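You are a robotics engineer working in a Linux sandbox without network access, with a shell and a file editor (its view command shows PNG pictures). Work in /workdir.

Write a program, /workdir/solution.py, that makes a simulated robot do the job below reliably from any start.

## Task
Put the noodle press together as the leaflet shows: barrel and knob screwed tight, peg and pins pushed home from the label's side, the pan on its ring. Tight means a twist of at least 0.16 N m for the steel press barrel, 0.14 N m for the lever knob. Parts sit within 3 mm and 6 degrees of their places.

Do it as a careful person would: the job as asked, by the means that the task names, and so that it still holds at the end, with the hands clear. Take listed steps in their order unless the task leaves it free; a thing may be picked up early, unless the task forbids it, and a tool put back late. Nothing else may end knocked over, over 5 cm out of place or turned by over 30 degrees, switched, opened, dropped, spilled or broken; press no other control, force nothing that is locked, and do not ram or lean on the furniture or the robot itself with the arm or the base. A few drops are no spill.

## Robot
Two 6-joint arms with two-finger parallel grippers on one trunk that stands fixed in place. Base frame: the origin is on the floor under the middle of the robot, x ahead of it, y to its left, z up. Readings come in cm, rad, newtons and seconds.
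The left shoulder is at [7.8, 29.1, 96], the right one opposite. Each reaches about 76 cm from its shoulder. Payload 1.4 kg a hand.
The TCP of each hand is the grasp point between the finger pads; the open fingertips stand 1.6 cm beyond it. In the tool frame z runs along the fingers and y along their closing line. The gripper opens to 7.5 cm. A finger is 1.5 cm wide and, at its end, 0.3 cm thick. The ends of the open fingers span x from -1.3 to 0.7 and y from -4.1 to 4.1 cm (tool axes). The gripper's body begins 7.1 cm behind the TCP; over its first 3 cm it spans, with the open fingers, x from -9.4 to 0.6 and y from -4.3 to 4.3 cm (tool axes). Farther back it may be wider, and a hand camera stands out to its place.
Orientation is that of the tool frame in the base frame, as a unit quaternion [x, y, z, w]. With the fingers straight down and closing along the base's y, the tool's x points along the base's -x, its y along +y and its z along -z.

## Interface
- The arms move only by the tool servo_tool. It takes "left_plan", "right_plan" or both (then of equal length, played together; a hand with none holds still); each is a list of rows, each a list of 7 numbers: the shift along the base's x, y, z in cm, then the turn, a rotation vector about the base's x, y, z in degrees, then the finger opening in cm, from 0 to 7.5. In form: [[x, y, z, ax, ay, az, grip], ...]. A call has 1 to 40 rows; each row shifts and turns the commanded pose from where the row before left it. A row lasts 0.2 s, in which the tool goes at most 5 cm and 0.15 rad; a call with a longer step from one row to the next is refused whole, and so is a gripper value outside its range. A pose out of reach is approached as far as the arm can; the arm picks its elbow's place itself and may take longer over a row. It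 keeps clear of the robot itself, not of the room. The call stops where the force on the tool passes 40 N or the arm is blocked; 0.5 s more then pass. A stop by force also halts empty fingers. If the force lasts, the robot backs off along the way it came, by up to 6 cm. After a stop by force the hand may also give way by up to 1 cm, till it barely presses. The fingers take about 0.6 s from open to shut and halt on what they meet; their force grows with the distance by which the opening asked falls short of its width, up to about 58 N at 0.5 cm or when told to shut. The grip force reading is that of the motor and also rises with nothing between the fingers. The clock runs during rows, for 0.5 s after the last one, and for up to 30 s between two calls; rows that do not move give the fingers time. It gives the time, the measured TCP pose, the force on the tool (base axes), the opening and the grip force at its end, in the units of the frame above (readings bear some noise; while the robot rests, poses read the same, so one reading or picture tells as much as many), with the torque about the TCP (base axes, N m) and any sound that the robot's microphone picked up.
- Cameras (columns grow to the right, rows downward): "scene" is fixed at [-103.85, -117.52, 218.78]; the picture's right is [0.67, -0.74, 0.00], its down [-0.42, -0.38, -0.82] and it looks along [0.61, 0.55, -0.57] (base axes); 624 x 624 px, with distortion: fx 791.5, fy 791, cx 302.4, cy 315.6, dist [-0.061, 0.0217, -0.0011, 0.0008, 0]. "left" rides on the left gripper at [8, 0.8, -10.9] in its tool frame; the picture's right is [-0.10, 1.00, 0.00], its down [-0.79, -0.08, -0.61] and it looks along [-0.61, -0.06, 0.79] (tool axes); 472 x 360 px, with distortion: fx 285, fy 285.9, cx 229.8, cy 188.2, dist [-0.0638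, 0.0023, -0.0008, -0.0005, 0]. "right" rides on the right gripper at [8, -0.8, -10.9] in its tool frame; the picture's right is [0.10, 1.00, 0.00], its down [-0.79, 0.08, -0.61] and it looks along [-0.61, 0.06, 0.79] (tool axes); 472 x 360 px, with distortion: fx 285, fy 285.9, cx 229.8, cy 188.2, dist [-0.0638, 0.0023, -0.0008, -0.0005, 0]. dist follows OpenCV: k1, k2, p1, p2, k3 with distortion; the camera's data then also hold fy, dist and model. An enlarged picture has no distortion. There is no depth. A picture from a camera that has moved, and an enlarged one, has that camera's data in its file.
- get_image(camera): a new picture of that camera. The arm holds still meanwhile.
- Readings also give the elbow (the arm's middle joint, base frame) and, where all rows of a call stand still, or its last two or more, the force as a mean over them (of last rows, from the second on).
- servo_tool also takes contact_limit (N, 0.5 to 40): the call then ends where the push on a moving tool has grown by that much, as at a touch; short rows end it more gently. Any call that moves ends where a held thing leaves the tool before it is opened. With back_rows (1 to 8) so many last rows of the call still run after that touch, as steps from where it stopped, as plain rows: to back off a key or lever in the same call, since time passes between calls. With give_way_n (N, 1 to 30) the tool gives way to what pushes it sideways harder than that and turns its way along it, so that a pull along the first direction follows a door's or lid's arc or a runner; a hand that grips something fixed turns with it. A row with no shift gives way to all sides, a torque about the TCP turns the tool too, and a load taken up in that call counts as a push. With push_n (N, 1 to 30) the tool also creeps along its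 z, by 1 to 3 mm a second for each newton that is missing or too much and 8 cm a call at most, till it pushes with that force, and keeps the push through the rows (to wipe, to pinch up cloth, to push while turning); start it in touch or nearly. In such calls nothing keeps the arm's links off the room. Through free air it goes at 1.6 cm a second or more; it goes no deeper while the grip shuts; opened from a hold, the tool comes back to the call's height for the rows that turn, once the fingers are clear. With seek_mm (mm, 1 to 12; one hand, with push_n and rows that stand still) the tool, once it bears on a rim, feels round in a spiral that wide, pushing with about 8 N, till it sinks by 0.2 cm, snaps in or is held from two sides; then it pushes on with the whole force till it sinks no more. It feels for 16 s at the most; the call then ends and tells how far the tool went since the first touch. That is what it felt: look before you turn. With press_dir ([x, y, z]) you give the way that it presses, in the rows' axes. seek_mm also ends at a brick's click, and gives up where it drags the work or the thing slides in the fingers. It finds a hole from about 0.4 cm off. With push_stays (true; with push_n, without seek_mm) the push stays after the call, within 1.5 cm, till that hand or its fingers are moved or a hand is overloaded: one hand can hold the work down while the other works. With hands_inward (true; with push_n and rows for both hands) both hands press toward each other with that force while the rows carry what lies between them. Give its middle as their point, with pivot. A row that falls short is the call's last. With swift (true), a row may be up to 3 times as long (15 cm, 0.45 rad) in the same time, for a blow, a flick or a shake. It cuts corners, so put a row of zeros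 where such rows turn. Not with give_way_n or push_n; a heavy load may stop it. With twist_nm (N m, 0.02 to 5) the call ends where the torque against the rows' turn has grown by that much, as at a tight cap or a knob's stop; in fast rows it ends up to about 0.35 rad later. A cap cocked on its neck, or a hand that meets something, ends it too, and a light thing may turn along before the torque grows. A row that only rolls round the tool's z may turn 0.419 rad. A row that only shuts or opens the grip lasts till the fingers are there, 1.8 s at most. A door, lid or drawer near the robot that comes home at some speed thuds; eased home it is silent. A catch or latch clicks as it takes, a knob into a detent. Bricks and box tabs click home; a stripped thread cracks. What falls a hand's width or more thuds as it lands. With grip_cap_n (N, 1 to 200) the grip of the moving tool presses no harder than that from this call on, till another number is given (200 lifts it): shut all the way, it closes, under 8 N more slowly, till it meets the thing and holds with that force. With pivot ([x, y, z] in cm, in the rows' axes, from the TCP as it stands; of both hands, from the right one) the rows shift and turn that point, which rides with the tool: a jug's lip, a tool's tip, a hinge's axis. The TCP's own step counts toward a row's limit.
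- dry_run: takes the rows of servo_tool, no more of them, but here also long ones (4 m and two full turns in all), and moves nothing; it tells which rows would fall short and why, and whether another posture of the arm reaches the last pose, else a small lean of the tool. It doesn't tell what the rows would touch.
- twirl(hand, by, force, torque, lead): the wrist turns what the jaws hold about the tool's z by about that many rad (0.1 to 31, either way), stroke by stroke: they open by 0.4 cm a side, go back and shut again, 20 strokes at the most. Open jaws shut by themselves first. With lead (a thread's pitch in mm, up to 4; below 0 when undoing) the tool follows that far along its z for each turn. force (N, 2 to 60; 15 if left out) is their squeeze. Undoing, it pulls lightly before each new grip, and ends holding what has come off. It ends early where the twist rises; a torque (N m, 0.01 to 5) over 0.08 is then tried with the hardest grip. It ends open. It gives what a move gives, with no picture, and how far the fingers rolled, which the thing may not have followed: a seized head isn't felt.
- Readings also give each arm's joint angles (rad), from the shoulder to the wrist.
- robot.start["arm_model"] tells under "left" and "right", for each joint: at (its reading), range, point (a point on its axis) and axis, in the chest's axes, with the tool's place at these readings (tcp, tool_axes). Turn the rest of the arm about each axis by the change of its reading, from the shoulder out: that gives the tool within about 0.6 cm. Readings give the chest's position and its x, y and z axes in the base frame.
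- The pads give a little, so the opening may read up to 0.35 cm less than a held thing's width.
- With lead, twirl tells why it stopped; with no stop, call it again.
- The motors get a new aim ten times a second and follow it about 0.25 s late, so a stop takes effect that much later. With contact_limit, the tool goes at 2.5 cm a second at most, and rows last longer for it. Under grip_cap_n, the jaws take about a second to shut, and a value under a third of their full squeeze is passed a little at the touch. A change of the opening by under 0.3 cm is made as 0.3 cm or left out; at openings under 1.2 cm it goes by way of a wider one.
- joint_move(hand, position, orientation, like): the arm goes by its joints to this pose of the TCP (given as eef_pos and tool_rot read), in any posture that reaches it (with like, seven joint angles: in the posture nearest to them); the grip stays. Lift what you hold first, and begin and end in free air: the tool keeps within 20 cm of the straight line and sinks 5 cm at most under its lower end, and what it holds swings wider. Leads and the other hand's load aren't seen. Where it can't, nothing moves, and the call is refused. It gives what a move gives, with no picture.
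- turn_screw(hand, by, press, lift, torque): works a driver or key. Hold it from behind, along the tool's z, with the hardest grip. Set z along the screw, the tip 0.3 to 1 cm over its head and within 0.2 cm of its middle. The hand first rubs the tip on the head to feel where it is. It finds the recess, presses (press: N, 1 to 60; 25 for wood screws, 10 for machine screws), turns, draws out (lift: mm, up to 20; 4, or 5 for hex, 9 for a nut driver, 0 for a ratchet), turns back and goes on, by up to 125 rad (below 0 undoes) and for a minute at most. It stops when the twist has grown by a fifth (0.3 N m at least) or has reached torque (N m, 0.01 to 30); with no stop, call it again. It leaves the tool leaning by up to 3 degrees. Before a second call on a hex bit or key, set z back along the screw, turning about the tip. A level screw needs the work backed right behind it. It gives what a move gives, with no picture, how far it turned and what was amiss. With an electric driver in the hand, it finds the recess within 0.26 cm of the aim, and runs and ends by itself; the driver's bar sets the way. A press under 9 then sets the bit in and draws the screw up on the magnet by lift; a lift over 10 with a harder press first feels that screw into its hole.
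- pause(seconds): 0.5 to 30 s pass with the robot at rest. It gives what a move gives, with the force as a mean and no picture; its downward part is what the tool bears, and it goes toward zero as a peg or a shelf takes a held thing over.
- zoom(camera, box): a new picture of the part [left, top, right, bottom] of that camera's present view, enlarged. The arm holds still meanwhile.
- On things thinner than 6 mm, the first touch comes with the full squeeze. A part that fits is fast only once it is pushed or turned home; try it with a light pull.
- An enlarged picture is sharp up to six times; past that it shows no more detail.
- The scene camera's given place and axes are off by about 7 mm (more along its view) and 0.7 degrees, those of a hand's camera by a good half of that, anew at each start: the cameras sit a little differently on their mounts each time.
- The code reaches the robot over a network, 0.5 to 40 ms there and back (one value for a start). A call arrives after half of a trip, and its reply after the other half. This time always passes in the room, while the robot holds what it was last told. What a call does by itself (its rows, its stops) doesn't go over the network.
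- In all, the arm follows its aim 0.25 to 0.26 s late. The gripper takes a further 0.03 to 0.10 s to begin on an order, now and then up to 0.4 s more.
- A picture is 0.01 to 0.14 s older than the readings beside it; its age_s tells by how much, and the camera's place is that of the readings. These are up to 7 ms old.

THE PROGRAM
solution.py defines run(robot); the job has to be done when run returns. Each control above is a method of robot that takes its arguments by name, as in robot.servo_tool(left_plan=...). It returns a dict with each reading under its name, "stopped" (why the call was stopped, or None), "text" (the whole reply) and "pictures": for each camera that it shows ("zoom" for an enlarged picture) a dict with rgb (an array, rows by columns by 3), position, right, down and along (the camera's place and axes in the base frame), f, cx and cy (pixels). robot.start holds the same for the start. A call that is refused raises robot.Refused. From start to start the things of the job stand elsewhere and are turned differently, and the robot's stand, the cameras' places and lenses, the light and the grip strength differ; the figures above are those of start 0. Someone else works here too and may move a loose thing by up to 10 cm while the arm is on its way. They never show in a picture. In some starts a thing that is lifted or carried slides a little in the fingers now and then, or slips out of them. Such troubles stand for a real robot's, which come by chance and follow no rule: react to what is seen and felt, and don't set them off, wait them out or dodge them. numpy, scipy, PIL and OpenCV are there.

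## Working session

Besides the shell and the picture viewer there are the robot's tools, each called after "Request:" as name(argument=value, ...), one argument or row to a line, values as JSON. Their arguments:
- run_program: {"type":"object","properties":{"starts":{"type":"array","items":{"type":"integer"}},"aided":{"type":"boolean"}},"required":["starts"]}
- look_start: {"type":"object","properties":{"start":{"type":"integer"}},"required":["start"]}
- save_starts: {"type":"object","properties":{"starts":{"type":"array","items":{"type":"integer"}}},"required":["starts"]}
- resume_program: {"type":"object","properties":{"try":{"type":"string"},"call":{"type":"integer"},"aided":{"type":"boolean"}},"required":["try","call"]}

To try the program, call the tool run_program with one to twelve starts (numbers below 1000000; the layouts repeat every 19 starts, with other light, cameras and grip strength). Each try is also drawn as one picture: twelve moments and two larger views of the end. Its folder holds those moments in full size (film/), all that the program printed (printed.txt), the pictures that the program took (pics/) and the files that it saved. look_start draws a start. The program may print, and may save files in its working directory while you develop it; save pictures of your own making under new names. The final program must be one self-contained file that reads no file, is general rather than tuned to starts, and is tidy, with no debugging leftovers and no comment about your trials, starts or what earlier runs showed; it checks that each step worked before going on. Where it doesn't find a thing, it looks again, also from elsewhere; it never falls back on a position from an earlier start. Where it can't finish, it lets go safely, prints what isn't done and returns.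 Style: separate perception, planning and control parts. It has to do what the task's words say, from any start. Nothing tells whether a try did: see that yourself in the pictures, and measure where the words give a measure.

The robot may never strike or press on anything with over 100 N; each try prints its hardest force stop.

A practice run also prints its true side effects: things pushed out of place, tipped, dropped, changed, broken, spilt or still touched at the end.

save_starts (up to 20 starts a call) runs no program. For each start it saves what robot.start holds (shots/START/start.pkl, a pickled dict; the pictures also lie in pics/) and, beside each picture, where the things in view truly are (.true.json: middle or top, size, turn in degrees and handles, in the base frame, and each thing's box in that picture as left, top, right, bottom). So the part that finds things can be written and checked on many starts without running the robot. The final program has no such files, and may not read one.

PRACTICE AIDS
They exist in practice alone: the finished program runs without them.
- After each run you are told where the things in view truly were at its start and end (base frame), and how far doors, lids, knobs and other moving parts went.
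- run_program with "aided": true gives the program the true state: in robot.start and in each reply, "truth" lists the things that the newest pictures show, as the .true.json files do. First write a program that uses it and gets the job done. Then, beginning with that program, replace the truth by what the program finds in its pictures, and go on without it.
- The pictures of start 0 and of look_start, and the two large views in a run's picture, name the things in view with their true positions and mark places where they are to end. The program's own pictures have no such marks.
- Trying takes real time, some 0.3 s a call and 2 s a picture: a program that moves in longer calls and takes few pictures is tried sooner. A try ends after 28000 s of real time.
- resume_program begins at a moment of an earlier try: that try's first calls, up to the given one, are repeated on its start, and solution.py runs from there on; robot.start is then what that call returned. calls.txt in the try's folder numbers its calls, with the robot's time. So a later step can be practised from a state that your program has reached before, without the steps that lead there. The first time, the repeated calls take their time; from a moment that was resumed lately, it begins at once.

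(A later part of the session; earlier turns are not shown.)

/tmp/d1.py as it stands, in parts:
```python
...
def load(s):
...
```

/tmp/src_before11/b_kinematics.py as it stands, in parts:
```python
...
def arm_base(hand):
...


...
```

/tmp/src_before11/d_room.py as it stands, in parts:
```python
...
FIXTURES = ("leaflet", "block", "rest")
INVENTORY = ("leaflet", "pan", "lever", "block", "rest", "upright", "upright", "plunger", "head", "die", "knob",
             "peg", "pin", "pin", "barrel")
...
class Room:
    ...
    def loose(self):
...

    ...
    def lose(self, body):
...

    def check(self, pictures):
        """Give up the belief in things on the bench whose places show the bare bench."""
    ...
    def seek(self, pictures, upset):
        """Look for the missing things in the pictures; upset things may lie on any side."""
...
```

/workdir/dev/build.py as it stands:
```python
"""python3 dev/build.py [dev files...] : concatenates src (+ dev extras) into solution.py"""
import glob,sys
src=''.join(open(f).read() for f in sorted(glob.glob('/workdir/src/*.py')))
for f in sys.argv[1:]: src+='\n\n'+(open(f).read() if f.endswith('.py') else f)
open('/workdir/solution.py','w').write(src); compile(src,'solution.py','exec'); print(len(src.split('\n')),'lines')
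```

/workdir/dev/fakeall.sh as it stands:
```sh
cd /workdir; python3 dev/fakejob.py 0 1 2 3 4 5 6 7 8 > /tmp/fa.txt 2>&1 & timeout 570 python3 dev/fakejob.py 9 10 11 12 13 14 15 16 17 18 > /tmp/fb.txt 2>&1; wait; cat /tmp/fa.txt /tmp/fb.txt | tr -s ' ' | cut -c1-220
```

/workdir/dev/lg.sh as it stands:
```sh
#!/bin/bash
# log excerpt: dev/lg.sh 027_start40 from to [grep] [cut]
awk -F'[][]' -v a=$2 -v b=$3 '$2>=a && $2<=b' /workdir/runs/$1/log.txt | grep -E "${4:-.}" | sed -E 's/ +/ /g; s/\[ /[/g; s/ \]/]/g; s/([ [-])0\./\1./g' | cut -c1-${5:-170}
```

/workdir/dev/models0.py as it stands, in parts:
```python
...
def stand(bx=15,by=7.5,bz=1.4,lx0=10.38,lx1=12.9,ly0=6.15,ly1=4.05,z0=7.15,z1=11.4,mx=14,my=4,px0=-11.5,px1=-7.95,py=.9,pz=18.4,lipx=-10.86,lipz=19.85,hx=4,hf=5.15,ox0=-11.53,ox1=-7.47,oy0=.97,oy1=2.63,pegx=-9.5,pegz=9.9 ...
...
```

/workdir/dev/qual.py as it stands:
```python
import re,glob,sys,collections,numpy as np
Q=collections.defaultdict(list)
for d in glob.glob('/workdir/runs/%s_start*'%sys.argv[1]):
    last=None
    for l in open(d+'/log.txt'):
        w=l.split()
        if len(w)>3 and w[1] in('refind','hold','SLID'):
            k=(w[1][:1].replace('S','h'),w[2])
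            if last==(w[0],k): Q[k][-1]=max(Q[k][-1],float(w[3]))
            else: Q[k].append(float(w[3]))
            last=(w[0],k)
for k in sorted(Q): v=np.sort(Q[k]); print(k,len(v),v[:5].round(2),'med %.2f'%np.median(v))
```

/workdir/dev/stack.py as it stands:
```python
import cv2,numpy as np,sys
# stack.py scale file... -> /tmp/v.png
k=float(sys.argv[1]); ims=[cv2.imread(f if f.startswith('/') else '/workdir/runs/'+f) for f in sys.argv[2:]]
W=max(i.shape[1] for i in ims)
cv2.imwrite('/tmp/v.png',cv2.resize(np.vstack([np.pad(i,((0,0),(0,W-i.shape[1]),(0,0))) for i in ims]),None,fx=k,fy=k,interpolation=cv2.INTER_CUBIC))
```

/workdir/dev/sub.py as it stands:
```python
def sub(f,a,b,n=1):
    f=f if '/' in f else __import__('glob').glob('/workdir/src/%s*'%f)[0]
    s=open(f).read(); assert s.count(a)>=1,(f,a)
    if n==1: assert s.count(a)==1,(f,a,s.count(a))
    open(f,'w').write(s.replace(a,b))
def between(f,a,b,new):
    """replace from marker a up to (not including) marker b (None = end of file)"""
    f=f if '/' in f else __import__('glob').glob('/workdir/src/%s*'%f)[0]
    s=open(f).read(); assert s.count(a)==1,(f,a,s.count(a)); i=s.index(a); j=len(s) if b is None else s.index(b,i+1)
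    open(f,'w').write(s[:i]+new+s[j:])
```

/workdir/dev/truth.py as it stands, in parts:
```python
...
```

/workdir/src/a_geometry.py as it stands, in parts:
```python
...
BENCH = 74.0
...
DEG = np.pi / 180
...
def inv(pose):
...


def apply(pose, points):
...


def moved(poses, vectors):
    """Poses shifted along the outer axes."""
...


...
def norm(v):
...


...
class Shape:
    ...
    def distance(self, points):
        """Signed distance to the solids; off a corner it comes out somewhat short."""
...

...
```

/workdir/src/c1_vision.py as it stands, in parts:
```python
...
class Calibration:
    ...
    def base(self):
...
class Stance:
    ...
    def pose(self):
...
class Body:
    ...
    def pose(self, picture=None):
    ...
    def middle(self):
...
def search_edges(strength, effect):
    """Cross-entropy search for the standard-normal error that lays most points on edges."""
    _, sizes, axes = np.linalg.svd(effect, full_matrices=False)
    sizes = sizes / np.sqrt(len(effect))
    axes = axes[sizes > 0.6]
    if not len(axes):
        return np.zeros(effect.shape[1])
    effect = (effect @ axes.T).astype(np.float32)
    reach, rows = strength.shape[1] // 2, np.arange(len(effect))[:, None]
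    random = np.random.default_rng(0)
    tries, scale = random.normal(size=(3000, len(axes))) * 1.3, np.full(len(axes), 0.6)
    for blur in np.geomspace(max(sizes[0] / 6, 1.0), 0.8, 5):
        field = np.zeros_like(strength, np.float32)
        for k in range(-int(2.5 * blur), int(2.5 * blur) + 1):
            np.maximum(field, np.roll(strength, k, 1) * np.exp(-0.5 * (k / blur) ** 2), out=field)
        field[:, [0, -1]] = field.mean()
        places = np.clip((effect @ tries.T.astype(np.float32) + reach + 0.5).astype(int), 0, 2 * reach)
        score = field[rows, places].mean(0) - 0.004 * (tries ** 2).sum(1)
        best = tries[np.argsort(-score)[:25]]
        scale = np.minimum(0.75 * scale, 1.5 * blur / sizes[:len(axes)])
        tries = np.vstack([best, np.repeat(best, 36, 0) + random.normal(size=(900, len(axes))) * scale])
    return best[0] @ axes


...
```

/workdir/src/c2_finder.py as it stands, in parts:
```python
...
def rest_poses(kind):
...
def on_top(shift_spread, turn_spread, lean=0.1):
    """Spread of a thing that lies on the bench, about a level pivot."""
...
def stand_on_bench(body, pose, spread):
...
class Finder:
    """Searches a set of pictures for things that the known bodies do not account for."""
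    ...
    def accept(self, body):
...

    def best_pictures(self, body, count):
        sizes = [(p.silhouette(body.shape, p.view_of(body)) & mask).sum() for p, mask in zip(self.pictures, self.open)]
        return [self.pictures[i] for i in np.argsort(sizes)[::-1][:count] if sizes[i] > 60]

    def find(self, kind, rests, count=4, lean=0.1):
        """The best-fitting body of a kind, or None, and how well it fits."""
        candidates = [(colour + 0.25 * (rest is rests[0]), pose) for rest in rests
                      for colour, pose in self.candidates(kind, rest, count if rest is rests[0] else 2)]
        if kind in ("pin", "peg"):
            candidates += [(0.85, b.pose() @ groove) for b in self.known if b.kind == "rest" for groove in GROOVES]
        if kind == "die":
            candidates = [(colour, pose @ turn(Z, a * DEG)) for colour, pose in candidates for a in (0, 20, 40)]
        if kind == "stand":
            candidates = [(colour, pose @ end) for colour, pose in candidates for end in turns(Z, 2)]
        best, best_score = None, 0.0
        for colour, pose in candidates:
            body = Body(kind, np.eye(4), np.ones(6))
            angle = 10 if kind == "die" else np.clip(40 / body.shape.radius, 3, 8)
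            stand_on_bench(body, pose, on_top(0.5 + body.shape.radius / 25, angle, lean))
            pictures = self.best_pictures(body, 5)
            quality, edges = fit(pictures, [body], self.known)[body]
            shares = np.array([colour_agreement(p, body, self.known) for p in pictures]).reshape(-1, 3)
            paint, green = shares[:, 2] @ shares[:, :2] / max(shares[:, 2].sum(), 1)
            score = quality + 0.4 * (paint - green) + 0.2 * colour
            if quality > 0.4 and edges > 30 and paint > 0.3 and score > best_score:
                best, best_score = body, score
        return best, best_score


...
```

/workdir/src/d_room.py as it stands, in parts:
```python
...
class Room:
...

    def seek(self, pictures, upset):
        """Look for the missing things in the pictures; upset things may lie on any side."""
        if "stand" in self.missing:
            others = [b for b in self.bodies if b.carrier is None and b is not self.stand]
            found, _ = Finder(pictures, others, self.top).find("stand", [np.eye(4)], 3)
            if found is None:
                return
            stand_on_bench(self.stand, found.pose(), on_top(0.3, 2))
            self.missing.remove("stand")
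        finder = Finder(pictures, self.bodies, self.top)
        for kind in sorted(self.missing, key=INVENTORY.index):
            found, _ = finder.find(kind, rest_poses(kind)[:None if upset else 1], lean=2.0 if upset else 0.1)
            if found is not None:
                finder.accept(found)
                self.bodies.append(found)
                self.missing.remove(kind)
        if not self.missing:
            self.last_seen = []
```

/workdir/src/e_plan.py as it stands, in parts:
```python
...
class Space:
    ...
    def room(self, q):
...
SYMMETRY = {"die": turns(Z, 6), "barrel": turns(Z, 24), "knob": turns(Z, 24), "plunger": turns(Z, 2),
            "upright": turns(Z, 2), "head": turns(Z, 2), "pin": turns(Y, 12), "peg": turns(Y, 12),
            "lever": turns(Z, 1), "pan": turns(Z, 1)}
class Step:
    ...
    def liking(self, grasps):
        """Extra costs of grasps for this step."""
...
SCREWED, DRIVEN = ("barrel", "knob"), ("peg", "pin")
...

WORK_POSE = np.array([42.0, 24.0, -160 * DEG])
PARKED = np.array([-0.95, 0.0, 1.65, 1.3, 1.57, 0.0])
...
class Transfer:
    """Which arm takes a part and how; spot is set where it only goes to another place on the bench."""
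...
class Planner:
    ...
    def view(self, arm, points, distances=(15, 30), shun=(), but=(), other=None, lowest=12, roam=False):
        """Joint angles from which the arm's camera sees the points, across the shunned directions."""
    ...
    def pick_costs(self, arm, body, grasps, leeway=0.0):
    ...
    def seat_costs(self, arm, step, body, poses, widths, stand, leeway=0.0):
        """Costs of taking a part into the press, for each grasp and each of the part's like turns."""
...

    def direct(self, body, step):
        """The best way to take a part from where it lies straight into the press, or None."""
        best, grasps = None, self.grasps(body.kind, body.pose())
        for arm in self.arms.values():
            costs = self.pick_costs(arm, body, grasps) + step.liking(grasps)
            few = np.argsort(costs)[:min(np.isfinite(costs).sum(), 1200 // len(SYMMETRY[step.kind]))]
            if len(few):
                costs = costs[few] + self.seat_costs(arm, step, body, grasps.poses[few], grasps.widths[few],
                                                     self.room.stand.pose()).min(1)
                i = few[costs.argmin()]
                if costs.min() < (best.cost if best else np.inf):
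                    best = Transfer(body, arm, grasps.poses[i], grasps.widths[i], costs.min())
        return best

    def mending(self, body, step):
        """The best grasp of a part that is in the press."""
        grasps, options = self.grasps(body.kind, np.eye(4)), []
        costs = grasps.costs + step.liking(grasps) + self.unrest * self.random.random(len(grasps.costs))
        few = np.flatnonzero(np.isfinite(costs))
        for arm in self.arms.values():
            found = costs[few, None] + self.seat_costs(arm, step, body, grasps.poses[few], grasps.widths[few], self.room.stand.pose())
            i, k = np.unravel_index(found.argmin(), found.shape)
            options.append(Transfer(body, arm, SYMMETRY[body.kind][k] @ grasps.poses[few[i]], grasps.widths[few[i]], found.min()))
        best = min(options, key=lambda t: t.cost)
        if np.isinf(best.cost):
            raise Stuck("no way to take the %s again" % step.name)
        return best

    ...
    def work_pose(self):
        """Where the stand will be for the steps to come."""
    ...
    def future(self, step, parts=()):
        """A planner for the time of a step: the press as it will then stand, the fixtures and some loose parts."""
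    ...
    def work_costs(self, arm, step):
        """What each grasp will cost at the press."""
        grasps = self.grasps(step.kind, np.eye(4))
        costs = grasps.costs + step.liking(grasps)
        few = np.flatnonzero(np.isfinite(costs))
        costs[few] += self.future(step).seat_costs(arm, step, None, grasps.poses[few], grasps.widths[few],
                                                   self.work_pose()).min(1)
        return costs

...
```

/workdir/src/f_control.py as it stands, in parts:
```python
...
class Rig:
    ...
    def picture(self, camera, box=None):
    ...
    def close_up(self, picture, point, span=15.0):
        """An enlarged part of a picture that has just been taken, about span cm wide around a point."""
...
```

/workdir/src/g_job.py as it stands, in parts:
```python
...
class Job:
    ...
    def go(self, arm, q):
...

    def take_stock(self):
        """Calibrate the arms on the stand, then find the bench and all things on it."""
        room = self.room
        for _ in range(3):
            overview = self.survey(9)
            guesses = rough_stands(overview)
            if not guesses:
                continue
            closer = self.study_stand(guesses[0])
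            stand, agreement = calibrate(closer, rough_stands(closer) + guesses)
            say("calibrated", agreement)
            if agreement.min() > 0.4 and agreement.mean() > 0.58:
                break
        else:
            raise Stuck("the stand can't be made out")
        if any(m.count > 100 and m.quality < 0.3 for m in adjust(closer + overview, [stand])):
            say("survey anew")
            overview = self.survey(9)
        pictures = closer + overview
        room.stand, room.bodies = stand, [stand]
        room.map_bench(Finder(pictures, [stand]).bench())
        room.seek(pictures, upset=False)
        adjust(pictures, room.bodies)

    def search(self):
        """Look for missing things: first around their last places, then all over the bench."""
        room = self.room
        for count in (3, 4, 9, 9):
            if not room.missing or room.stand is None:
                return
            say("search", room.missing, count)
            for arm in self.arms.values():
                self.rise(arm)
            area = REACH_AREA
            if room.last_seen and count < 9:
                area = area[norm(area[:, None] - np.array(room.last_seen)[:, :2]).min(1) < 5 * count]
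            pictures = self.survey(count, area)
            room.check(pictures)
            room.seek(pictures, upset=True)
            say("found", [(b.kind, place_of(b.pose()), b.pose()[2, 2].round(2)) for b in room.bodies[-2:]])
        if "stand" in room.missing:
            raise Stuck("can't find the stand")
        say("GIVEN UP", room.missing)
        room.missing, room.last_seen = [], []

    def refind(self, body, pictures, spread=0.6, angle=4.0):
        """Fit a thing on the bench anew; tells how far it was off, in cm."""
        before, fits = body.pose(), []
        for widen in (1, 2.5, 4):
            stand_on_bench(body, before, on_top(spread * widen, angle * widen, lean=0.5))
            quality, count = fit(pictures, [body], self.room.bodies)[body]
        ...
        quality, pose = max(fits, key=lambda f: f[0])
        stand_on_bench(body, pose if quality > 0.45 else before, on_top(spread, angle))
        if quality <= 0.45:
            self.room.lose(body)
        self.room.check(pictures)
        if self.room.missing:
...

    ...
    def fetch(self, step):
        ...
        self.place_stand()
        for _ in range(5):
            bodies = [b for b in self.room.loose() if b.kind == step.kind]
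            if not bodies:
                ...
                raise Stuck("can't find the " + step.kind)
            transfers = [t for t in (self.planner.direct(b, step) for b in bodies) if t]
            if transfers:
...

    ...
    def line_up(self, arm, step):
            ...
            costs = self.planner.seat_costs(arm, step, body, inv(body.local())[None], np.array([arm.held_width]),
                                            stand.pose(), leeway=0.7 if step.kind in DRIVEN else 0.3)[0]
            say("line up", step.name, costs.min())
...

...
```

```bash
cd /workdir && cat > /tmp/e3.py <<'E'
exec(open('/workdir/dev/sub.py').read())
sub('e_','WORK_POSE = np.array([42.0, 24.0, -160 * DEG])','WORK_POSE = np.array([41.0, 23.0, -157 * DEG])')
between('e_','    def direct(self','    def mending','''    def direct(self, body, step, leeway):
        """The best way to take a part from where it lies straight into the press, or None."""
        best, grasps = None, self.grasps(body.kind, body.pose(), leeway > 0)
        for arm in self.arms.values():
            costs = self.pick_costs(arm, body, grasps) + step.liking(grasps)
            few = np.argsort(costs)[:min(np.isfinite(costs).sum(), 1200 // len(SYMMETRY[step.kind]))]
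            if len(few):
                costs = costs[few] + self.seat_costs(arm, step, body, grasps.poses[few], grasps.widths[few],
                                                     self.room.stand.pose(), leeway).min(1)
                i = few[costs.argmin()]
                if costs.min() < (best.cost if best else np.inf):
                    best = Transfer(body, arm, grasps.poses[i], grasps.widths[i], costs.min())
        return best

''')
sub('e_','''        costs[few] += self.future(step).seat_costs(arm, step, None, grasps.poses[few], grasps.widths[few],
                                                   self.work_pose()).min(1)
''','''        costs[few] += np.min([self.future(step).seat_costs(arm, step, None, grasps.poses[few], grasps.widths[few], self.work_pose(),
                                                           leeway).min(1) + 10 * leeway for leeway in (0.0, 0.5)], 0)
''')
sub('g_','''        for _ in range(5):
            bodies = [b for b in self.room.loose() if b.kind == step.kind]''','''        for leeway in (0.0, 0.0, 0.5, 0.5, 0.5):
            bodies = [b for b in self.room.loose() if b.kind == step.kind]''')
sub('g_','self.planner.direct(b, step) for','self.planner.direct(b, step, leeway) for')
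sub('g_','leeway=0.7 if step.kind in DRIVEN else 0.3)[0]','leeway=0.7 if step.kind in DRIVEN else 0.5)[0]')
sub('g_','''        stand_on_bench(body, pose if quality > 0.45 else before, on_top(spread, angle))
        if quality <= 0.45:
            self.room.lose(body)
''','''        is_there = quality > 0.5 - 0.03 * self.planner.unrest
        stand_on_bench(body, pose if is_there else before, on_top(spread, angle))
        if not is_there:
            self.room.lose(body)
''')
sub('g_','''            room.check(pictures)
            room.seek(pictures, upset=True)
''','''            room.check(pictures)
            for body in room.seek(pictures, upset=True):
                if body.kind not in FIXTURES:
                    closer = self.study_part(body)
                    room.lose(body)
                    room.seek(closer + pictures, upset=True)
''')
sub('g_','''    def take_stock(self):''','''    def study_part(self, body):
        """Pictures and close-ups of a part from up to three sides, to tell how it lies."""
        arm = min(self.arms.values(), key=lambda a: norm(arm_base(a.hand) - body.middle()) + 100 * bool(a.held))
        pictures, near = [], 14 + body.shape.radius
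        with contextlib.suppress(Stuck):
            while len(pictures) < 6:
                shun = [p.pose()[:3, 2] for p in pictures[::2]]
                self.go(arm, self.planner.view(arm, body.middle()[None], (near, near + 22), shun, [body], lowest=30))
                pictures.append(self.rig.picture(arm.hand))
                pictures.append(self.rig.close_up(pictures[-1], body.middle(), 12 + 2 * body.shape.radius))
        return pictures

    def take_stock(self):''')
between('d_','    def seek(self',None,'''    def seek(self, pictures, upset):
        """Look for the missing things and give those found. Upset ones may lie on any side, also on the stand's base."""
        if "stand" in self.missing:
            others = [b for b in self.bodies if b.carrier is None and b is not self.stand]
            found = Finder(pictures, others, self.top).find("stand", [np.eye(4)], 3)
            if found is None:
                return []
            stand_on_bench(self.stand, found.pose(), on_top(0.3, 2))
            self.missing.remove("stand")
        finder, known = Finder(pictures, self.bodies, self.top), len(self.bodies)
        for kind in sorted(self.missing, key=INVENTORY.index):
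            rests = [moved(rest, height * Z) for height in (0.0, 1.6) for rest in rest_poses(kind)]
            found = finder.find(kind, rests, lean=2.5) if upset and kind not in FIXTURES else finder.find(kind, rests[:1])
            if found is not None:
                finder.accept(found)
                self.bodies.append(found)
                self.missing.remove(kind)
        if not self.missing:
            self.last_seen = []
        return self.bodies[known:]
''')
sub('c2','"""The best-fitting body of a kind, or None, and how well it fits."""','"""The best-fitting body of a kind, or None."""')
sub('c2','        return best, best_score\n','        return best\n')
sub('c2','''            pictures = self.best_pictures(body, 5)
''','''            if not self.is_borne(body):
                continue
            pictures = self.best_pictures(body, 5)
''')
sub('c2','''    def best_pictures(self''','''    def is_borne(self, body):
        """Whether a body rests on the bench or on a known thing."""
        under = apply(body.pose(), body.shape.skin) - 0.6 * Z
        return under[:, 2].min() < BENCH or any(b.shape.distance(apply(inv(b.pose()), under)).min() < 0 for b in self.known)

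    def best_pictures(self''')
E
python3 /tmp/e3.py; grep -n "def paints" -A28 src/c1_vision.py; bash dev/fakeall.sh
```

```text
162:    def paints(self):
163-        """How much each pixel looks like each paint, judged against the bench's green."""
164-        if self._paints is None:
165-            logs = np.log(cv2.GaussianBlur(self.rgb.astype(np.float32), (0, 0), 0.9) + 8)
166-            chroma, light = logs[..., ::2] - logs[..., 1:2], logs.mean(-1)
167-            greenish = (chroma[..., 0] < -0.09) & (chroma[..., 1] < -0.02) & (light > 3.9)
168-            bench = np.median(chroma[greenish], 0) if greenish.sum() > 3000 else np.float32([-0.21, -0.21])
169-            a, b = np.moveaxis(chroma - bench - 0.21, -1, 0)
170-            hue, depth = np.arctan2(b, a) / np.float32(DEG), np.hypot(a, b)
171-            paints = {name: np.clip((depth - least) / 0.07, 0, 1) * np.exp(-0.5 * (wrap(hue - mean, 360) / spread) ** 4)
172-                      for name, (mean, spread, least) in HUES.items()}
173-            paints["grey"] = np.clip((0.17 - depth) / 0.07, 0, 1)
174-            usual = cv2.blur(paints["green"] * light, (61, 61)) / (cv2.blur(paints["green"], (61, 61)) + 1e-4)
175-            odd = np.clip((np.abs(light - usual) - 0.12) / 0.4, 0, 1)
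176-            paints["steel"] = np.maximum(np.minimum(paints["green"] + paints["grey"], 1) * odd, 0.7 * paints["grey"])
177-            self._paints = {name: (255 * np.clip(p, 0, 1)).astype(np.uint8) for name, p in paints.items()}
178-        return self._paints
179-
180-    def silhouette(self, shape, view, grow=0):
181-        mask = np.zeros(self.rgb.shape[:2], np.uint8)
182-        for hull in shape.hulls:
183-            seen = apply(view, hull)
184-            if seen[:, 2].max() > 2:
185-                seen[:, 2] = np.maximum(seen[:, 2], 1.0)
186-                cv2.fillConvexPoly(mask, cv2.convexHull(np.round(self.project(seen)).astype(np.int32)), 1)
187-        return cv2.dilate(mask, np.ones((2 * grow + 1,) * 2, np.uint8)) > 0
188-
189-    def open_view(self, bodies, grow=2):
190-        """The pixels that show neither the robot nor any of the given bodies."""
0 OK 19s calls 396 sim 762 upri leve? peg die! | | | | upri | | leve | pin | pin | | knob | pan | 
1 OK 20s calls 373 sim 736 leve | | | | upri | peg | | | | PULL-head PULL-head head | knob | pan | 
2 OK 22s calls 370 sim 765 die upri leve pan | | | | upri | | | pin! | pin | head | knob | | 
3 OK 20s calls 354 sim 739 die upri leve | | | | | peg | | pin | pin | head | knob | pan | 
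4 OK 16s calls 341 sim 710 die | barr | | upri | upri | peg! | | | pin | head | knob | | 
5 OK 17s calls 321 sim 675 leve | | | | | | | pin | pin | head | knob | | 
6 OK 20s calls 355 sim 716 die leve pin | | | | | peg | | | pin | PULL-head PULL-head head | knob | | 
7 OK 15s calls 301 sim 650 leve | | | | upri | | | | | PULL-head PULL-head | knob | pan | 
8 OK 19s calls 363 sim 760 leve peg | | | | upri | | | pin | pin | head | knob | pan! | 
9 OK 16s calls 369 sim 750 knob upri | barr | | | | peg | leve | pin | pin | head | | | 
10 OK 18s calls 370 sim 751 upri leve barr | | | | upri | | | | pin | head | knob | | 
11 OK 21s calls 369 sim 750 die leve | barr | | | upri | peg | | pin! | pin | head | knob | pan | 
12 OK 17s calls 360 sim 692 plun leve peg pan | | | | | | | pin | pin | head | | | 
13 OK 15s calls 319 sim 662 leve! peg | | plun | | | | | | pin | | | pan | 
14 OK 18s calls 380 sim 787 upri upri leve? peg? | | | | | peg | leve | | pin | head | knob | pan | 
15 OK 15s calls 331 sim 689 die | | | | | | leve | | pin | head | knob | pan | 
16 OK 16s calls 359 sim 718 leve pin | | | | | peg | | | pin | head | knob | pan | 
17 OK 21s calls 369 sim 789 die leve | | | | upri | peg | | pin | pin | head | knob | pan | 
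18 OK 16s calls 364 sim 724 leve | | | | | peg | | pin | pin | PULL-head PULL-head head | | | 
```

```bash
cd /workdir && python3 dev/build.py dev/hooks.py dev/exp1.py
```

```text
3097 lines
```

Request:
resume_program(
  try="035_start60",
  call=667,
)

```text
start 60: the program ran to its end; ended at 2523 s after 1143 calls; force stops 0; side effects: none; picture: runs/037_start60/film.png
truly, at the start (base frame, cm): noodle press stand middle [55.5, 28.0, 83.9], turned -90.0 degrees; brass noodle die middle [36.5, 18.5, 75.2], turned -77.0 degrees; forked plunger middle [68.1, 19.8, 79.0], turned 118.0 degrees; press upright middle [69.3, 3.5, 82.5], turned -97.0 degrees; press upright middle [31.9, 8.1, 82.5], turned 28.0 degrees; head block middle [54.7, -10.1, 74.9], turned -9.0 degrees; press lever middle [43.8, 26.5, 75.3], turned -84.0 degrees; long wooden peg middle [46.8, -6.8, 74.6], turned 14.0 degrees; red-headed steel pin middle [39.0, 0.0, 75.6], turned -90.0 degrees; red-headed steel pin middle [32.6, -10.9, 74.6], turned -98.0 degrees; small noodle pan middle [48.6, 65.1, 76.0], turned 111.0 degrees; steel press barrel middle [38.1, 50.5, 76.5], turned 31.0 degrees; lever knob middle [40.3, -13.6, 75.7], turned -7.0 degrees; pin rest middle [39.5, 0.0, 75.0], turned -90.0 degrees; slotted block middle [57.0, 3.0, 75.3], turned -90.0 degrees
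truly, at the end (base frame, cm): noodle press stand middle [42.3, 23.6, 83.9], turned -163.0 degrees; brass noodle die middle [38.4, 22.4, 85.9], turned -43.0 degrees; forked plunger middle [38.4, 22.4, 90.0], turned -163.0 degrees; press upright middle [50.8, 28.1, 91.0], turned -163.0 degrees; press upright middle [51.9, 24.6, 91.0], turned 17.0 degrees; head block middle [51.3, 26.3, 98.4], turned -163.0 degrees; press lever middle [39.1, 22.6, 93.8], turned -164.0 degrees; long wooden peg middle [51.1, 27.1, 84.0], turned -163.0 degrees; red-headed steel pin middle [38.5, 22.3, 93.8], turned -163.0 degrees; red-headed steel pin middle [51.1, 27.2, 93.8], turned -163.0 degrees; small noodle pan middle [37.3, 26.0, 77.6], turned -164.0 degrees; steel press barrel middle [38.4, 22.4, 89.0], turned 165.0 degrees; lever knob middle [27.1, 19.1, 95.8], turned 70.0 degrees
END 1810 12
```

```bash
cd /workdir && python3 - <<'E'
import json,glob
T=json.load(open(sorted(glob.glob('shots/0/**/*scene*.true.json',recursive=True))[0]))
T=T['things'] if isinstance(T,dict) and 'things' in T else T
print([t for t in T if 'pan' in t['name']])
E
grep -v "nudge\|measure\|feel\|set_aim\|stroke at\|drive\|refind" runs/037_start60/log.txt | cut -c1-150 | tr -s ' ' | sed 's/0\././g' | grep "inserted\|miss\|TROUBLE\|inspect\|centred\|set on" | head -60
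```

```text
[{'name': 'small noodle pan', 'centre': [44.7, 57.0, 76.0], 'size': [10.4, 17.4, 4.0], 'yaw': -162.0, 'tilt': 0, 'foot_top_z': [74.0, 78.0], 'box': [194, 270, 237, 295]}]
[716] miss [-. . -.08] [ .61 -.08 -.57] line [ .31 .95 -. ] 1 1.69
[759] inserted pivot pin True False short by 3.83
[788] inserted pivot pin True False short by .57
[808] inserted pivot pin True False short by .62
[829] inserted pivot pin True False short by .63
[848] inserted pivot pin True False short by .61
[868] inserted pivot pin True False short by .64
[888] inserted pivot pin True False short by .64
[908] inserted pivot pin True False short by .62
[912] TROUBLE the pivot pin does not go in
[921] inspect pivot pin .72 [-.04 -.46 -.03] [ 1.83 . -.69]
[924] inspect pivot pin .72 [-.05 -.46 -.06] [ 1.78 -. -.49]
[949] inserted pivot pin True True short by -.03
[957] inspect pivot pin .71 [-. .13 .04] [ .11 . -.92]
[1003] miss [-. . .02] [ 1.11 .12 -.74] line [ .45 .89 -. ] 1 1.15
[1013] inserted fork pin False False short by 5.52
[1097] miss [ .08 -.04 -.07] [-1.35 .37 1.45] line [ .45 .89 -. ] 4 3.07
[1108] inserted fork pin False False short by 5.43
[1147] miss [-.02 .01 . ] [-1.68 -.72 -.37] line [.45 .89 . ] 2 1.35
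[1159] inserted fork pin False False short by 4.78
[1168] TROUBLE the pin has shifted in the fingers
[1211] miss [-.02 .01 . ] [-2.71 -1.34 -.06] line [ .45 .89 -. ] 2 1.99
[1221] inserted fork pin False False short by 5.92
[1284] miss [ .06 -.03 -.08] [ .51 -.47 .94] line [ .46 .89 -. ] 4 2.37
[1296] inserted fork pin False False short by 5.71
[1372] miss [ .01 -.01 .12] [1.42 .92 2.38] line [ .45 .89 -. ] 4 3.24
[1384] inserted fork pin False False short by 5.4
[1393] TROUBLE the pin has shifted in the fingers
[1439] miss [-.03 .02 -.04] [-.24 -.65 -.61] line [ .45 .89 -.01] 1 1.21
[1479] inserted fork pin True True short by .01
[1487] inspect fork pin .69 [-.03 .11 -.02] [ .12 -. -.86]
[1529] miss [-.02 .01 . ] [-.02 -.86 .17] line [-.07 .01 -1. ] 1 .92
[1535] inserted head block True True short by .0
[1542] inspect head block .61 [-.05 -.01 .09] [-.29 -.35 -.98]
[1581] miss [-.01 -.01 -. ] [-.59 -.18 .75] line [ .04 -.03 -1. ] 1 .71
[1704] centred [ .03 -.02 .21] [ .02 -.17 .09]
[1704] inserted knob True True short by .21
[1713] inspect knob .83 [ .03 -.09 . ] [-.67 .17 -. ]
[1748] set on .7 [-.1 . .75]
[1756] set on .2 [.05 .01 .1 ]
[1767] set on .0 [-.07 -.02 .03]
[1775] inspect pan .72 [-.11 -.23 -.04] [-.04 .06 .59]
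[1778] inspect pan .61 [-.08 -.25 .09] [ .21 -.12 .52]
[1778] TROUBLE the pan is off its seat
[1787] inspect pan .72 [-.06 -.25 -.02] [-.09 .07 .64]
[1790] inspect pan .7 [-.05 -.25 -.04] [-.08 .04 .63]
[1796] set on .0 [.02 .01 .09]
[1804] inspect pan .7 [ .07 -.01 .09] [ .2 -.11 -.99]
```

```bash
cd /workdir && cat dev/off.py | head -30; grep -n "def true_pose" -A12 dev/hooks.py; ls runs/016_start19/*.pkl; grep -n "nudge" runs/037_start60/log.txt | sed -n 40,62p | cut -d: -f2- | tr -s ' ' | sed 's/\. / /g; s/\.\]/]/g; s/-0\b/0/g; s/\[ /[/g' | cut -c1-170
```

```text
"""offline: exec the sources + hooks; ck(path) restores a checkpoint"""
import glob as _g
for _f in sorted(_g.glob('/workdir/src/*.py')): exec(compile(open(_f).read(),_f,'exec'))
exec(open('/workdir/dev/hooks.py').read()); DEV['log']='/dev/stdout'; Rig.play=_play; fit=_fit
def ck(run,name): return restore(None,'/workdir/runs/%s/ck_%s.pkl'%(run,name))
def plan_map(job,extra=(),k=7):
    """top view: x up, y left"""
    im=np.full((90*k,150*k,3),255,np.uint8); P=lambda p:np.round(np.c_[(90-p[:,1])*k,(100-p[:,0])*k]).astype(np.int32)
    for p in P(job.room.off_bench): cv2.circle(im,tuple(p),1,(150,150,150),-1)
    for b in job.room.bodies:
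        for h in b.shape.hulls: cv2.polylines(im,[cv2.convexHull(P(apply(b.pose(),h)))],True,(0,0,200) if b.kind in FIXTURES else (0,0,0))
    for pl in extra: cv2.polylines(im,[P(apply(on_bench(*pl),at_height(oblong(-15,15,-7.5,7.5),0)))],True,(0,160,0))
    return im
def moves(run):
    out=[]
    with open('/workdir/runs/%s/moves.pkl'%run,'rb') as f:
        while True:
            try: out.append(pickle.load(f))
            except EOFError: return out
runs/016_start19/ck_survey.pkl
[1041] nudge 2.4 [0 0 0 -3 0 0] [0 0 -1 -6 1 0] trail [-3 15 -16 -14 -20 -7] lead [0 -3 -5 -2 -8 3] fr [5 18 13 13 17 14]
[1042] nudge 2.5 [0 0 0 0 0 -4] [0 1 0 0 0 -4] trail [-3 14 -16 -14 -19 -12] lead [0 -3 -5 -2 -8 2] fr [5 18 13 13 17 14]
[1043] nudge 2.4 [3 0 0 0 0 0] [1 3 0 0 0 -6] trail [7 11 -15 -13 -19 -6] lead [0 -3 -5 -2 -8 2] fr [6 18 13 13 17 14]
[1044] nudge 3.1 [0 0 0 10 0 20] [3 0 0 10 0 27] trail [4 11 -16 11 -19 9] lead [0 -3 -5 -2 -8 -1] fr [6 18 13 13 17 13]
[1045] nudge 2.4 [0 0 0 0 0 -6] [0 -1 0 0 0 -3] trail [4 12 -16 11 -20 -17] lead [0 -3 -5 -2 -8 -3] fr [6 18 13 13 17 13]
[1046] nudge 2.1 [0 0 0 0 0 -2] [-1 1 0 4 -2 -9] trail [5 11 -17 6 -18 -9] lead [0 -3 -5 -2 -8 1] fr [6 18 13 13 17 12]
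[1047] nudge 3.1 [0 0 0 0 0 12] [0 0 0 2 1 6] trail [5 11 -16 5 -19 19] lead [0 -3 -5 -2 -8 3] fr [6 18 13 13 17 13]
[1048] nudge 2.7 [0 0 0 0 0 8] [1 0 0 -1 -1 15] trail [4 11 -16 6 -19 10] lead [0 -3 -5 -2 -8 1] fr [6 18 13 13 17 12]
[1049] nudge 2.8 [0 0 0 0 0 -8] [1 0 0 0 0 0] trail [3 11 -16 6 -19 -20] lead [0 -3 -5 -2 -8 -3] fr [6 18 13 13 17 14]
[1054] nudge 3.1 [0 0 0 -11 0 -19] [1 0 0 -11 0 -18] trail [3 11 -16 -15 -19 -17] lead [0 -3 -5 -2 -8 -3] fr [6 18 13 13 17 14]
[1055] nudge 2.3 [-3 0 0 0 0 0] [-3 0 1 -1 0 -10] trail [-5 11 -17 -14 -19 -8] lead [0 -3 -5 -2 -8 -3] fr [6 18 13 13 17 14]
[1056] nudge 2.7 [0 0 0 0 0 9] [-1 1 -1 0 1 9] trail [-5 10 -16 -14 -20 10] lead [0 -3 -5 -2 -8 -3] fr [6 18 13 13 17 14]
[1057] nudge 2.3 [0 0 0 3 0 3] [0 -1 0 -1 0 2] trail [-4 11 -16 15 -20 11] lead [0 -3 -5 1 -8 -3] fr [6 18 13 14 17 14]
[1058] nudge 2.3 [0 0 0 3 0 0] [0 0 0 5 -1 0] trail [-4 10 -16 12 -19 11] lead [0 -3 -5 0 -8 -3] fr [6 18 13 13 17 14]
[1059] nudge 2.3 [0 0 0 0 0 3] [0 0 0 1 0 0] trail [-4 11 -16 11 -19 14] lead [0 -3 -5 0 -8 -1] fr [6 18 13 13 17 15]
[1060] nudge 2.4 [0 0 0 0 0 4] [0 0 0 0 0 0] trail [-4 11 -16 11 -19 17] lead [0 -3 -5 0 -8 2] fr [6 18 13 13 17 15]
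[1061] nudge 2.4 [0 0 0 0 0 4] [0 0 1 -2 0 16] trail [-5 11 -17 13 -19 5] lead [0 -3 -5 0 -8 -4] fr [6 18 13 13 17 14]
[1062] nudge 3.2 [0 0 0 0 0 -13] [-1 1 -1 4 0 -16] trail [-4 10 -16 9 -19 -14] lead [0 -3 -5 0 -8 -2] fr [6 18 13 13 17 13]
[1063] nudge 2.6 [0 0 0 -5 0 0] [0 0 -1 1 0 -11] trail [-4 10 -14 -20 -19 -4] lead [0 -3 -5 -4 -8 -2] fr [6 18 13 15 17 13]
[1064] nudge 3.4 [0 0 0 -5 0 8] [1 1 0 -8 0 -1] trail [-5 9 -14 -16 -19 20] lead [0 -3 -5 -3 -8 3] fr [6 18 13 14 17 15]
[1065] nudge 2.6 [0 0 0 0 0 6] [0 0 0 -1 1 13] trail [-4 9 -14 -15 -20 11] lead [0 -3 -5 -3 -8 0] fr [6 18 13 14 17 14]
[1070] nudge 2.7 [0 0 0 6 0 0] [1 0 0 4 0 3] trail [-5 9 -14 14 -19 8] lead [0 -3 -5 -2 -8 0] fr [6 18 13 15 17 14]
[1071] nudge 2.6 [0 0 0 4 0 0] [0 -1 1 0 0 0] trail [-5 10 -15 18 -19 9] lead [0 -3 -5 1 -8 0] fr [6 18 13 16 17 14]
```

```bash
cd /workdir && bash dev/lg.sh 037_start60 1003 1450 "feel|stirred|seen|SLID|hold" 130 | head -70
```

```text
[1004] feel -.37 .1 [-.25 -5.97 .01]
[1005] feel -.13 .0 [-.11 -5.73 -.12]
[1006] feel .01 .05 [-.03 -5.59 -.12]
[1007] feel .11 .15 [. -5.49 -.12]
[1008] feel .16 .3 [-. -5.44 -.13]
[1009] stirred .25 [-.01 -5.35 -.13]
[1013] seen .08 [-.03 -. -.16]
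[1020] hold pin .56 .33 [.09 .17 -.09 -.02 -. .01] down [-.51 .47 .72]
[1098] feel -.3 -.0 [-.25 -5.9 .04]
[1099] feel -.05 -.0 [-.14 -5.65 .06]
[1100] feel .15 -.0 [-.05 -5.45 .08]
[1101] feel .19 .17 [-.05 -5.41 .08]
[1102] feel .3 .26 [-.02 -5.3 .09]
[1103] feel .42 .34 [-. -5.18 .08]
[1104] stirred .57 [.05 -5.03 .08]
[1108] seen .17 [.01 -. -.07]
[1115] hold pin .63 .67 [.29 .23 -.52 -.02 -. -.01] down [-.6 .46 .66]
[1148] feel -.34 -.0 [-.26 -5.94 .03]
[1149] feel -.18 .0 [-.2 -5.78 -.01]
[1150] feel -.11 .12 [-.21 -5.71 .02]
[1151] feel -.01 .23 [-.18 -5.61 .02]
[1152] feel .17 .0 [-.14 -5.43 .04]
[1153] feel .27 .1 [-.1 -5.33 -.06]
[1154] feel .42 .15 [-.03 -5.18 -.08]
[1155] feel .73 .0 [.06 -4.87 -.17]
[1159] seen .82 [.1 . -.33]
[1166] SLID pin .39 1.68 [-.21 -.16 -1.06 .02 -.24 .] down [-.55 .52 .65]
[1176] SLID pin .46 1.11 [.77 -.06 -.67 .02 -.05 -.01] down [-.8 -.01 .61]
[1212] feel -.3 -.0 [-.26 -5.9 .08]
[1213] feel -.21 .11 [-.23 -5.81 .08]
[1214] feel -.07 .17 [-.19 -5.67 .11]
[1215] feel .07 .23 [-.15 -5.53 .15]
[1216] feel .17 .33 [-.15 -5.43 .13]
[1217] stirred .27 [-.14 -5.33 .17]
[1221] seen -.32 [-.24 . .12]
[1228] hold pin .43 .62 [-.41 .02 .43 -. -. .] down [-.85 -.01 .52]
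[1285] feel -.36 .0 [-.4 -5.96 .13]
[1286] feel -.19 .0 [-.36 -5.79 .17]
[1287] feel -.05 .06 [-.38 -5.65 .19]
[1288] feel .05 .16 [-.37 -5.55 .23]
[1289] feel .16 .25 [-.32 -5.44 .18]
[1290] feel .33 .0 [-.32 -5.27 .17]
[1291] feel .41 .12 [-.32 -5.19 .16]
[1292] feel .42 .3 [-.33 -5.18 .16]
[1296] seen -.11 [-.44 -. -.11]
[1303] SLID pin .47 .88 [.78 .01 -.17 . -.07 -.] down [-.73 . .68]
[1373] feel -.37 .0 [-.26 -5.97 -.13]
[1374] feel -.27 .1 [-.25 -5.87 -.09]
[1375] feel -.11 .0 [-.21 -5.71 -.08]
[1376] feel -.01 .1 [-.21 -5.61 -.04]
[1377] feel .07 .22 [-.18 -5.53 -.06]
[1378] feel .19 .3 [-.19 -5.41 -.04]
[1379] feel .34 .35 [-.19 -5.26 -.04]
[1380] stirred .44 [-.11 -5.16 -.21]
[1384] seen .2 [-.27 . .09]
[1391] SLID pin .37 1.51 [-1.2 .06 .72 .01 .06 -.01] down [-.62 -.02 .78]
[1398] hold pin .5 .42 [.11 .12 -.24 -.02 .01 .02] down [-.52 . .86]
[1422] hold pin .53 .23 [.09 -.13 -.01 .01 -.01 -.] down [-.65 -. .76]
[1440] feel -.24 -.0 [-.19 -5.84 .03]
[1441] feel -.01 -.0 [-.1 -5.61 .03]
[1442] feel .22 -.0 [-.08 -5.38 .01]
[1443] feel .27 .15 [-.09 -5.33 -.01]
[1444] feel .47 .0 [-.13 -5.13 -.04]
[1448] seen .4 [-.17 -. -.04]
```

```bash
cd /workdir && ls runs/037_start60/ | grep "fit_1[012]" | tr '\n' ' '; python3 dev/stack.py 0.8 037_start60/fit_1013_pin.jpg 037_start60/fit_1108_pin.jpg 037_start60/fit_1166_pin.jpg 2>&1 | tail -1
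```

```text
fit_1000_pin.jpg fit_1013_pin.jpg fit_1020_pin.jpg fit_1037_pin.jpg fit_1053_pin.jpg fit_1069_pin.jpg fit_1085_pin.jpg fit_1108_pin.jpg fit_1115_pin.jpg fit_1131_pin.jpg fit_1142_pin.jpg fit_1159_pin.jpg fit_1176_pin.jpg fit_1183_pin.jpg fit_1199_pin.jpg fit_1221_pin.jpg fit_1228_pin.jpg fit_1245_pin.jpg fit_1254_pin.jpg fit_1262_pin.jpg fit_1272_pin.jpg fit_1296_pin.jpg AttributeError: 'NoneType' object has no attribute 'shape'
```

```bash
cd /workdir && python3 dev/stack.py 0.8 037_start60/fit_1013_pin.jpg 037_start60/fit_1108_pin.jpg 037_start60/fit_1159_pin.jpg 037_start60/fit_1228_pin.jpg 2>&1 | tail -1
```

```text
(no output)
```

View /tmp/v.png

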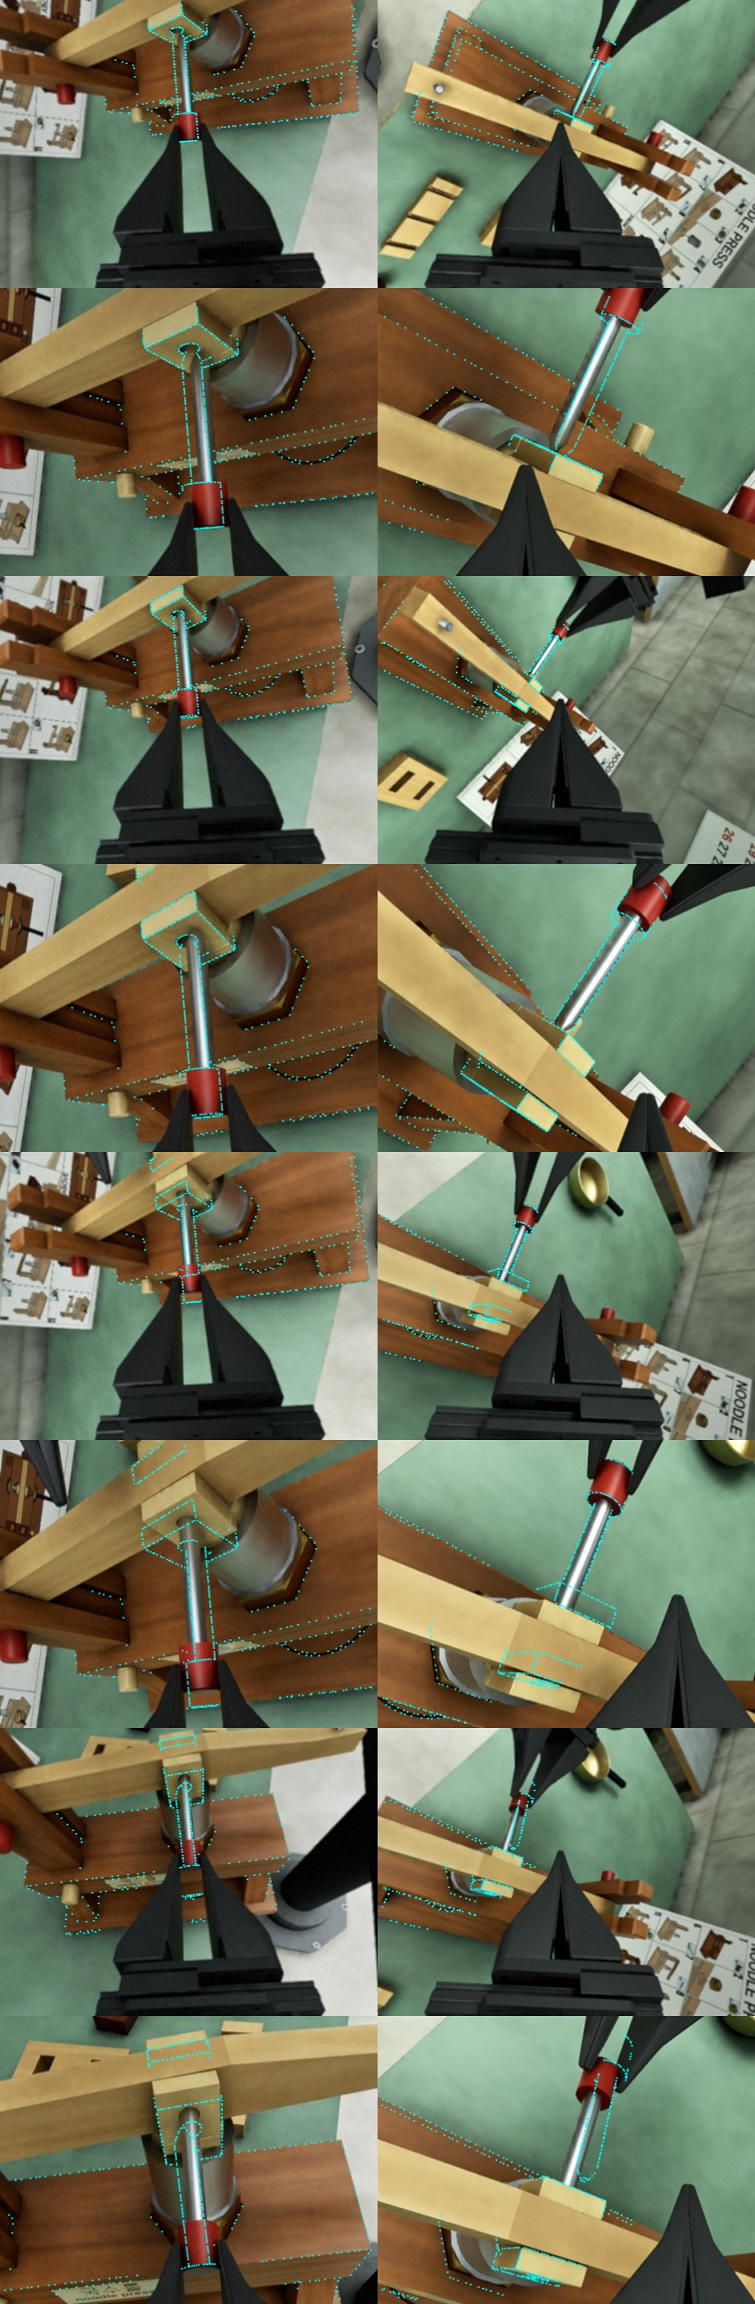

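```bash
cd /workdir && python3 - <<'E'
import re,glob,numpy as np
for d in sorted(glob.glob('runs/035_start*')):
    out=[];new=False
    for l in open(d+'/log.txt'):
        w=l.split()
        if len(w)>3 and w[1]=='grip': new=w[3]
        if len(w)>3 and w[1] in('hold','SLID') and new:
            v=[float(x) for x in re.search(r'\[([^\]]*)\] down',l)[1].split()]; out.append('%s%s:%d'%(w[2][:3],'R'*(new=='right'),round(100*v[1]))); new=False
    print(d[-2:],' '.join(out[:19]))
E
grep -n "^def fit" -A42 src/c1_vision.py | cut -d- -f2- | cut -c1-150; grep -n "def loosen" -B12 -A6 src/c1_vision.py | cut -d- -f2-
```

```text
57 lev:-1 upr:-2 pegR:4 die:-2 die:-1 bar:-5 plu:0 upr:-5 uprR:1 upr:-3 peg:-8 lev:2 pinR:3 pin:-3 pinR:5 pin:-9 hea:-6 knoR:7 kno:-4
58 lev:-2 die:-3 bar:-1 pluR:1 upr:-2 uprR:-2 upr:-1 pegR:0 peg:1 lev:1 pin:-2 pin:4 hea:-2 hea:-2 kno:-2 kno:-6 pan:-15 pan:-1
59 die:-1 levR:3 die:-1 bar:0 plu:-2 upr:-4 uprR:2 upr:-3 upr:-11 upr:-4 peg:1 lev:1 pinR:5 pin:1 pinR:9 pin:-1 heaR:5 hea:-9 knoR:6
60 lev:0 upr:-3 dieR:3 dieR:7 bar:1 plu:4 upr:2 upr:1 pegR:4 peg:2 lev:3 pin:0 pin:2 pinR:4 pin:-2 heaR:1 hea:-2 kno:3 kno:2
61 die:3 die:2 bar:5 bar:1 plu:4 uprR:-6 upr:3 uprR:-1 upr:2 pegR:2 peg:-6 lev:2 pinR:7 pin:0 pinR:2 pin:2 heaR:4 hea:-2 knoR:2
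62 lev:-3 die:-3 bar:-5 plu:-2 upr:-5 upr:-1
63 lev:2 die:1 pin:-3 die:4 bar:3 plu:3 upr:7 upr:5 pegR:4 peg:4
64 lev:3 die:5 bar:4 plu:5 upr:2 uprR:5 upr:6 peg:1 lev:4 pin:2 pin:3 heaR:3 hea:-5 kno:4 kno:-1 pan:4 pan:-1
65 lev:0 die:10 bar:3 plu:0 upr:2 upr:2 upr:3 peg:-1 peg:-1 lev:4 pin:-1 pin:5 pinR:5 pin:2 heaR:2 hea:6 kno:-2 kno:3 kno:-1
66 kno:6 upr:-2 die:0 bar:6 bar:0 plu:6 upr:5 upr:1 pegR:1 peg:7 lev:2 lev:5 pinR:-1 pin:3 pin:-2 pin:-4 heaR:3 heaR:-2 heaR:-1
67 lev:5 upr:3 bar:4 die:0 bar:6 plu:5 upr:9 uprR:6 upr:6 peg:0 lev:7 pin:5 pinR:5 pin:7 heaR:6 hea:7 knoR:4 kno:3 pan:9
68 lev:1 die:4 die:4 bar:5 bar:5 plu:1 upr:8 uprR:-2 upr:0 pegR:4 peg:5 lev:5 pinR:-1 pin:4 pinR:3 pin:20 heaR:-3 hea:2 knoR:2
385:def fit(pictures, targets, bodies, also=(), rounds=2, fixed=False):
    """Fit the targets' poses, unless they are fixed, and other unknowns to the pictures.

    Gives each target's quality of fit and number of edge points."""
    adjustment = Adjustment([b.error for b in targets if not fixed] + list(also))
    trials = [adjustment.match(p, b, bodies) for b, p in itertools.product(targets, pictures) if not p.enlarged]
    pairs = [(m.body, m.picture) for m in sorted(trials, key=lambda m: -m.quality ** 2 * m.count)]
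    matches = []
    for body, picture in pairs + [(b, p) for b, p in itertools.product(targets, pictures) if p.enlarged]:
        match = adjustment.match(picture, body, bodies, 1.5 if matches else 1.0)
        if match.quality > 0.25:
            matches.append(match)
            adjustment.solve(matches, rounds=1)
    for _ in range(rounds - 1):
        matches = [adjustment.match(p, b, bodies, 3.0) for p in pictures for b in targets]
        matches = [m for m in matches if m.count]
        adjustment.solve([m for m in matches if m.quality > 0.2])
    result = {}
    for body in targets:
        own = [m for m in matches if m.body is body]
        count = sum(m.count for m in own)
        result[body] = (sum(m.agreement() * m.count for m in own) / max(count, 1), count)
    return result
class Body:
    """A thing of the job. It stands in the room or rides on a carrier: the stand or a hand."""

    def __init__(self, kind, pivot, spread, rest=None):
        self.kind, self.shape = kind, SHAPES[kind]
        self.put(pivot, spread, rest)

    def put(self, pivot, spread, rest=None, carrier=None):
        """Believe it at carrier * pivot * rest, give or take the spread about the pivot."""
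        self.carrier, self.pivot, self.error = carrier, pivot, Unknown(spread)
        self.rest = np.eye(4) if rest is None else rest

83:    def loosen(self, spread):
        self.put(self.pivot @ twist(self.error.value), spread, self.rest, self.carrier)

    def local(self):
        return self.pivot @ twist(self.error.value) @ self.rest

    def chain(self, picture=None):
```

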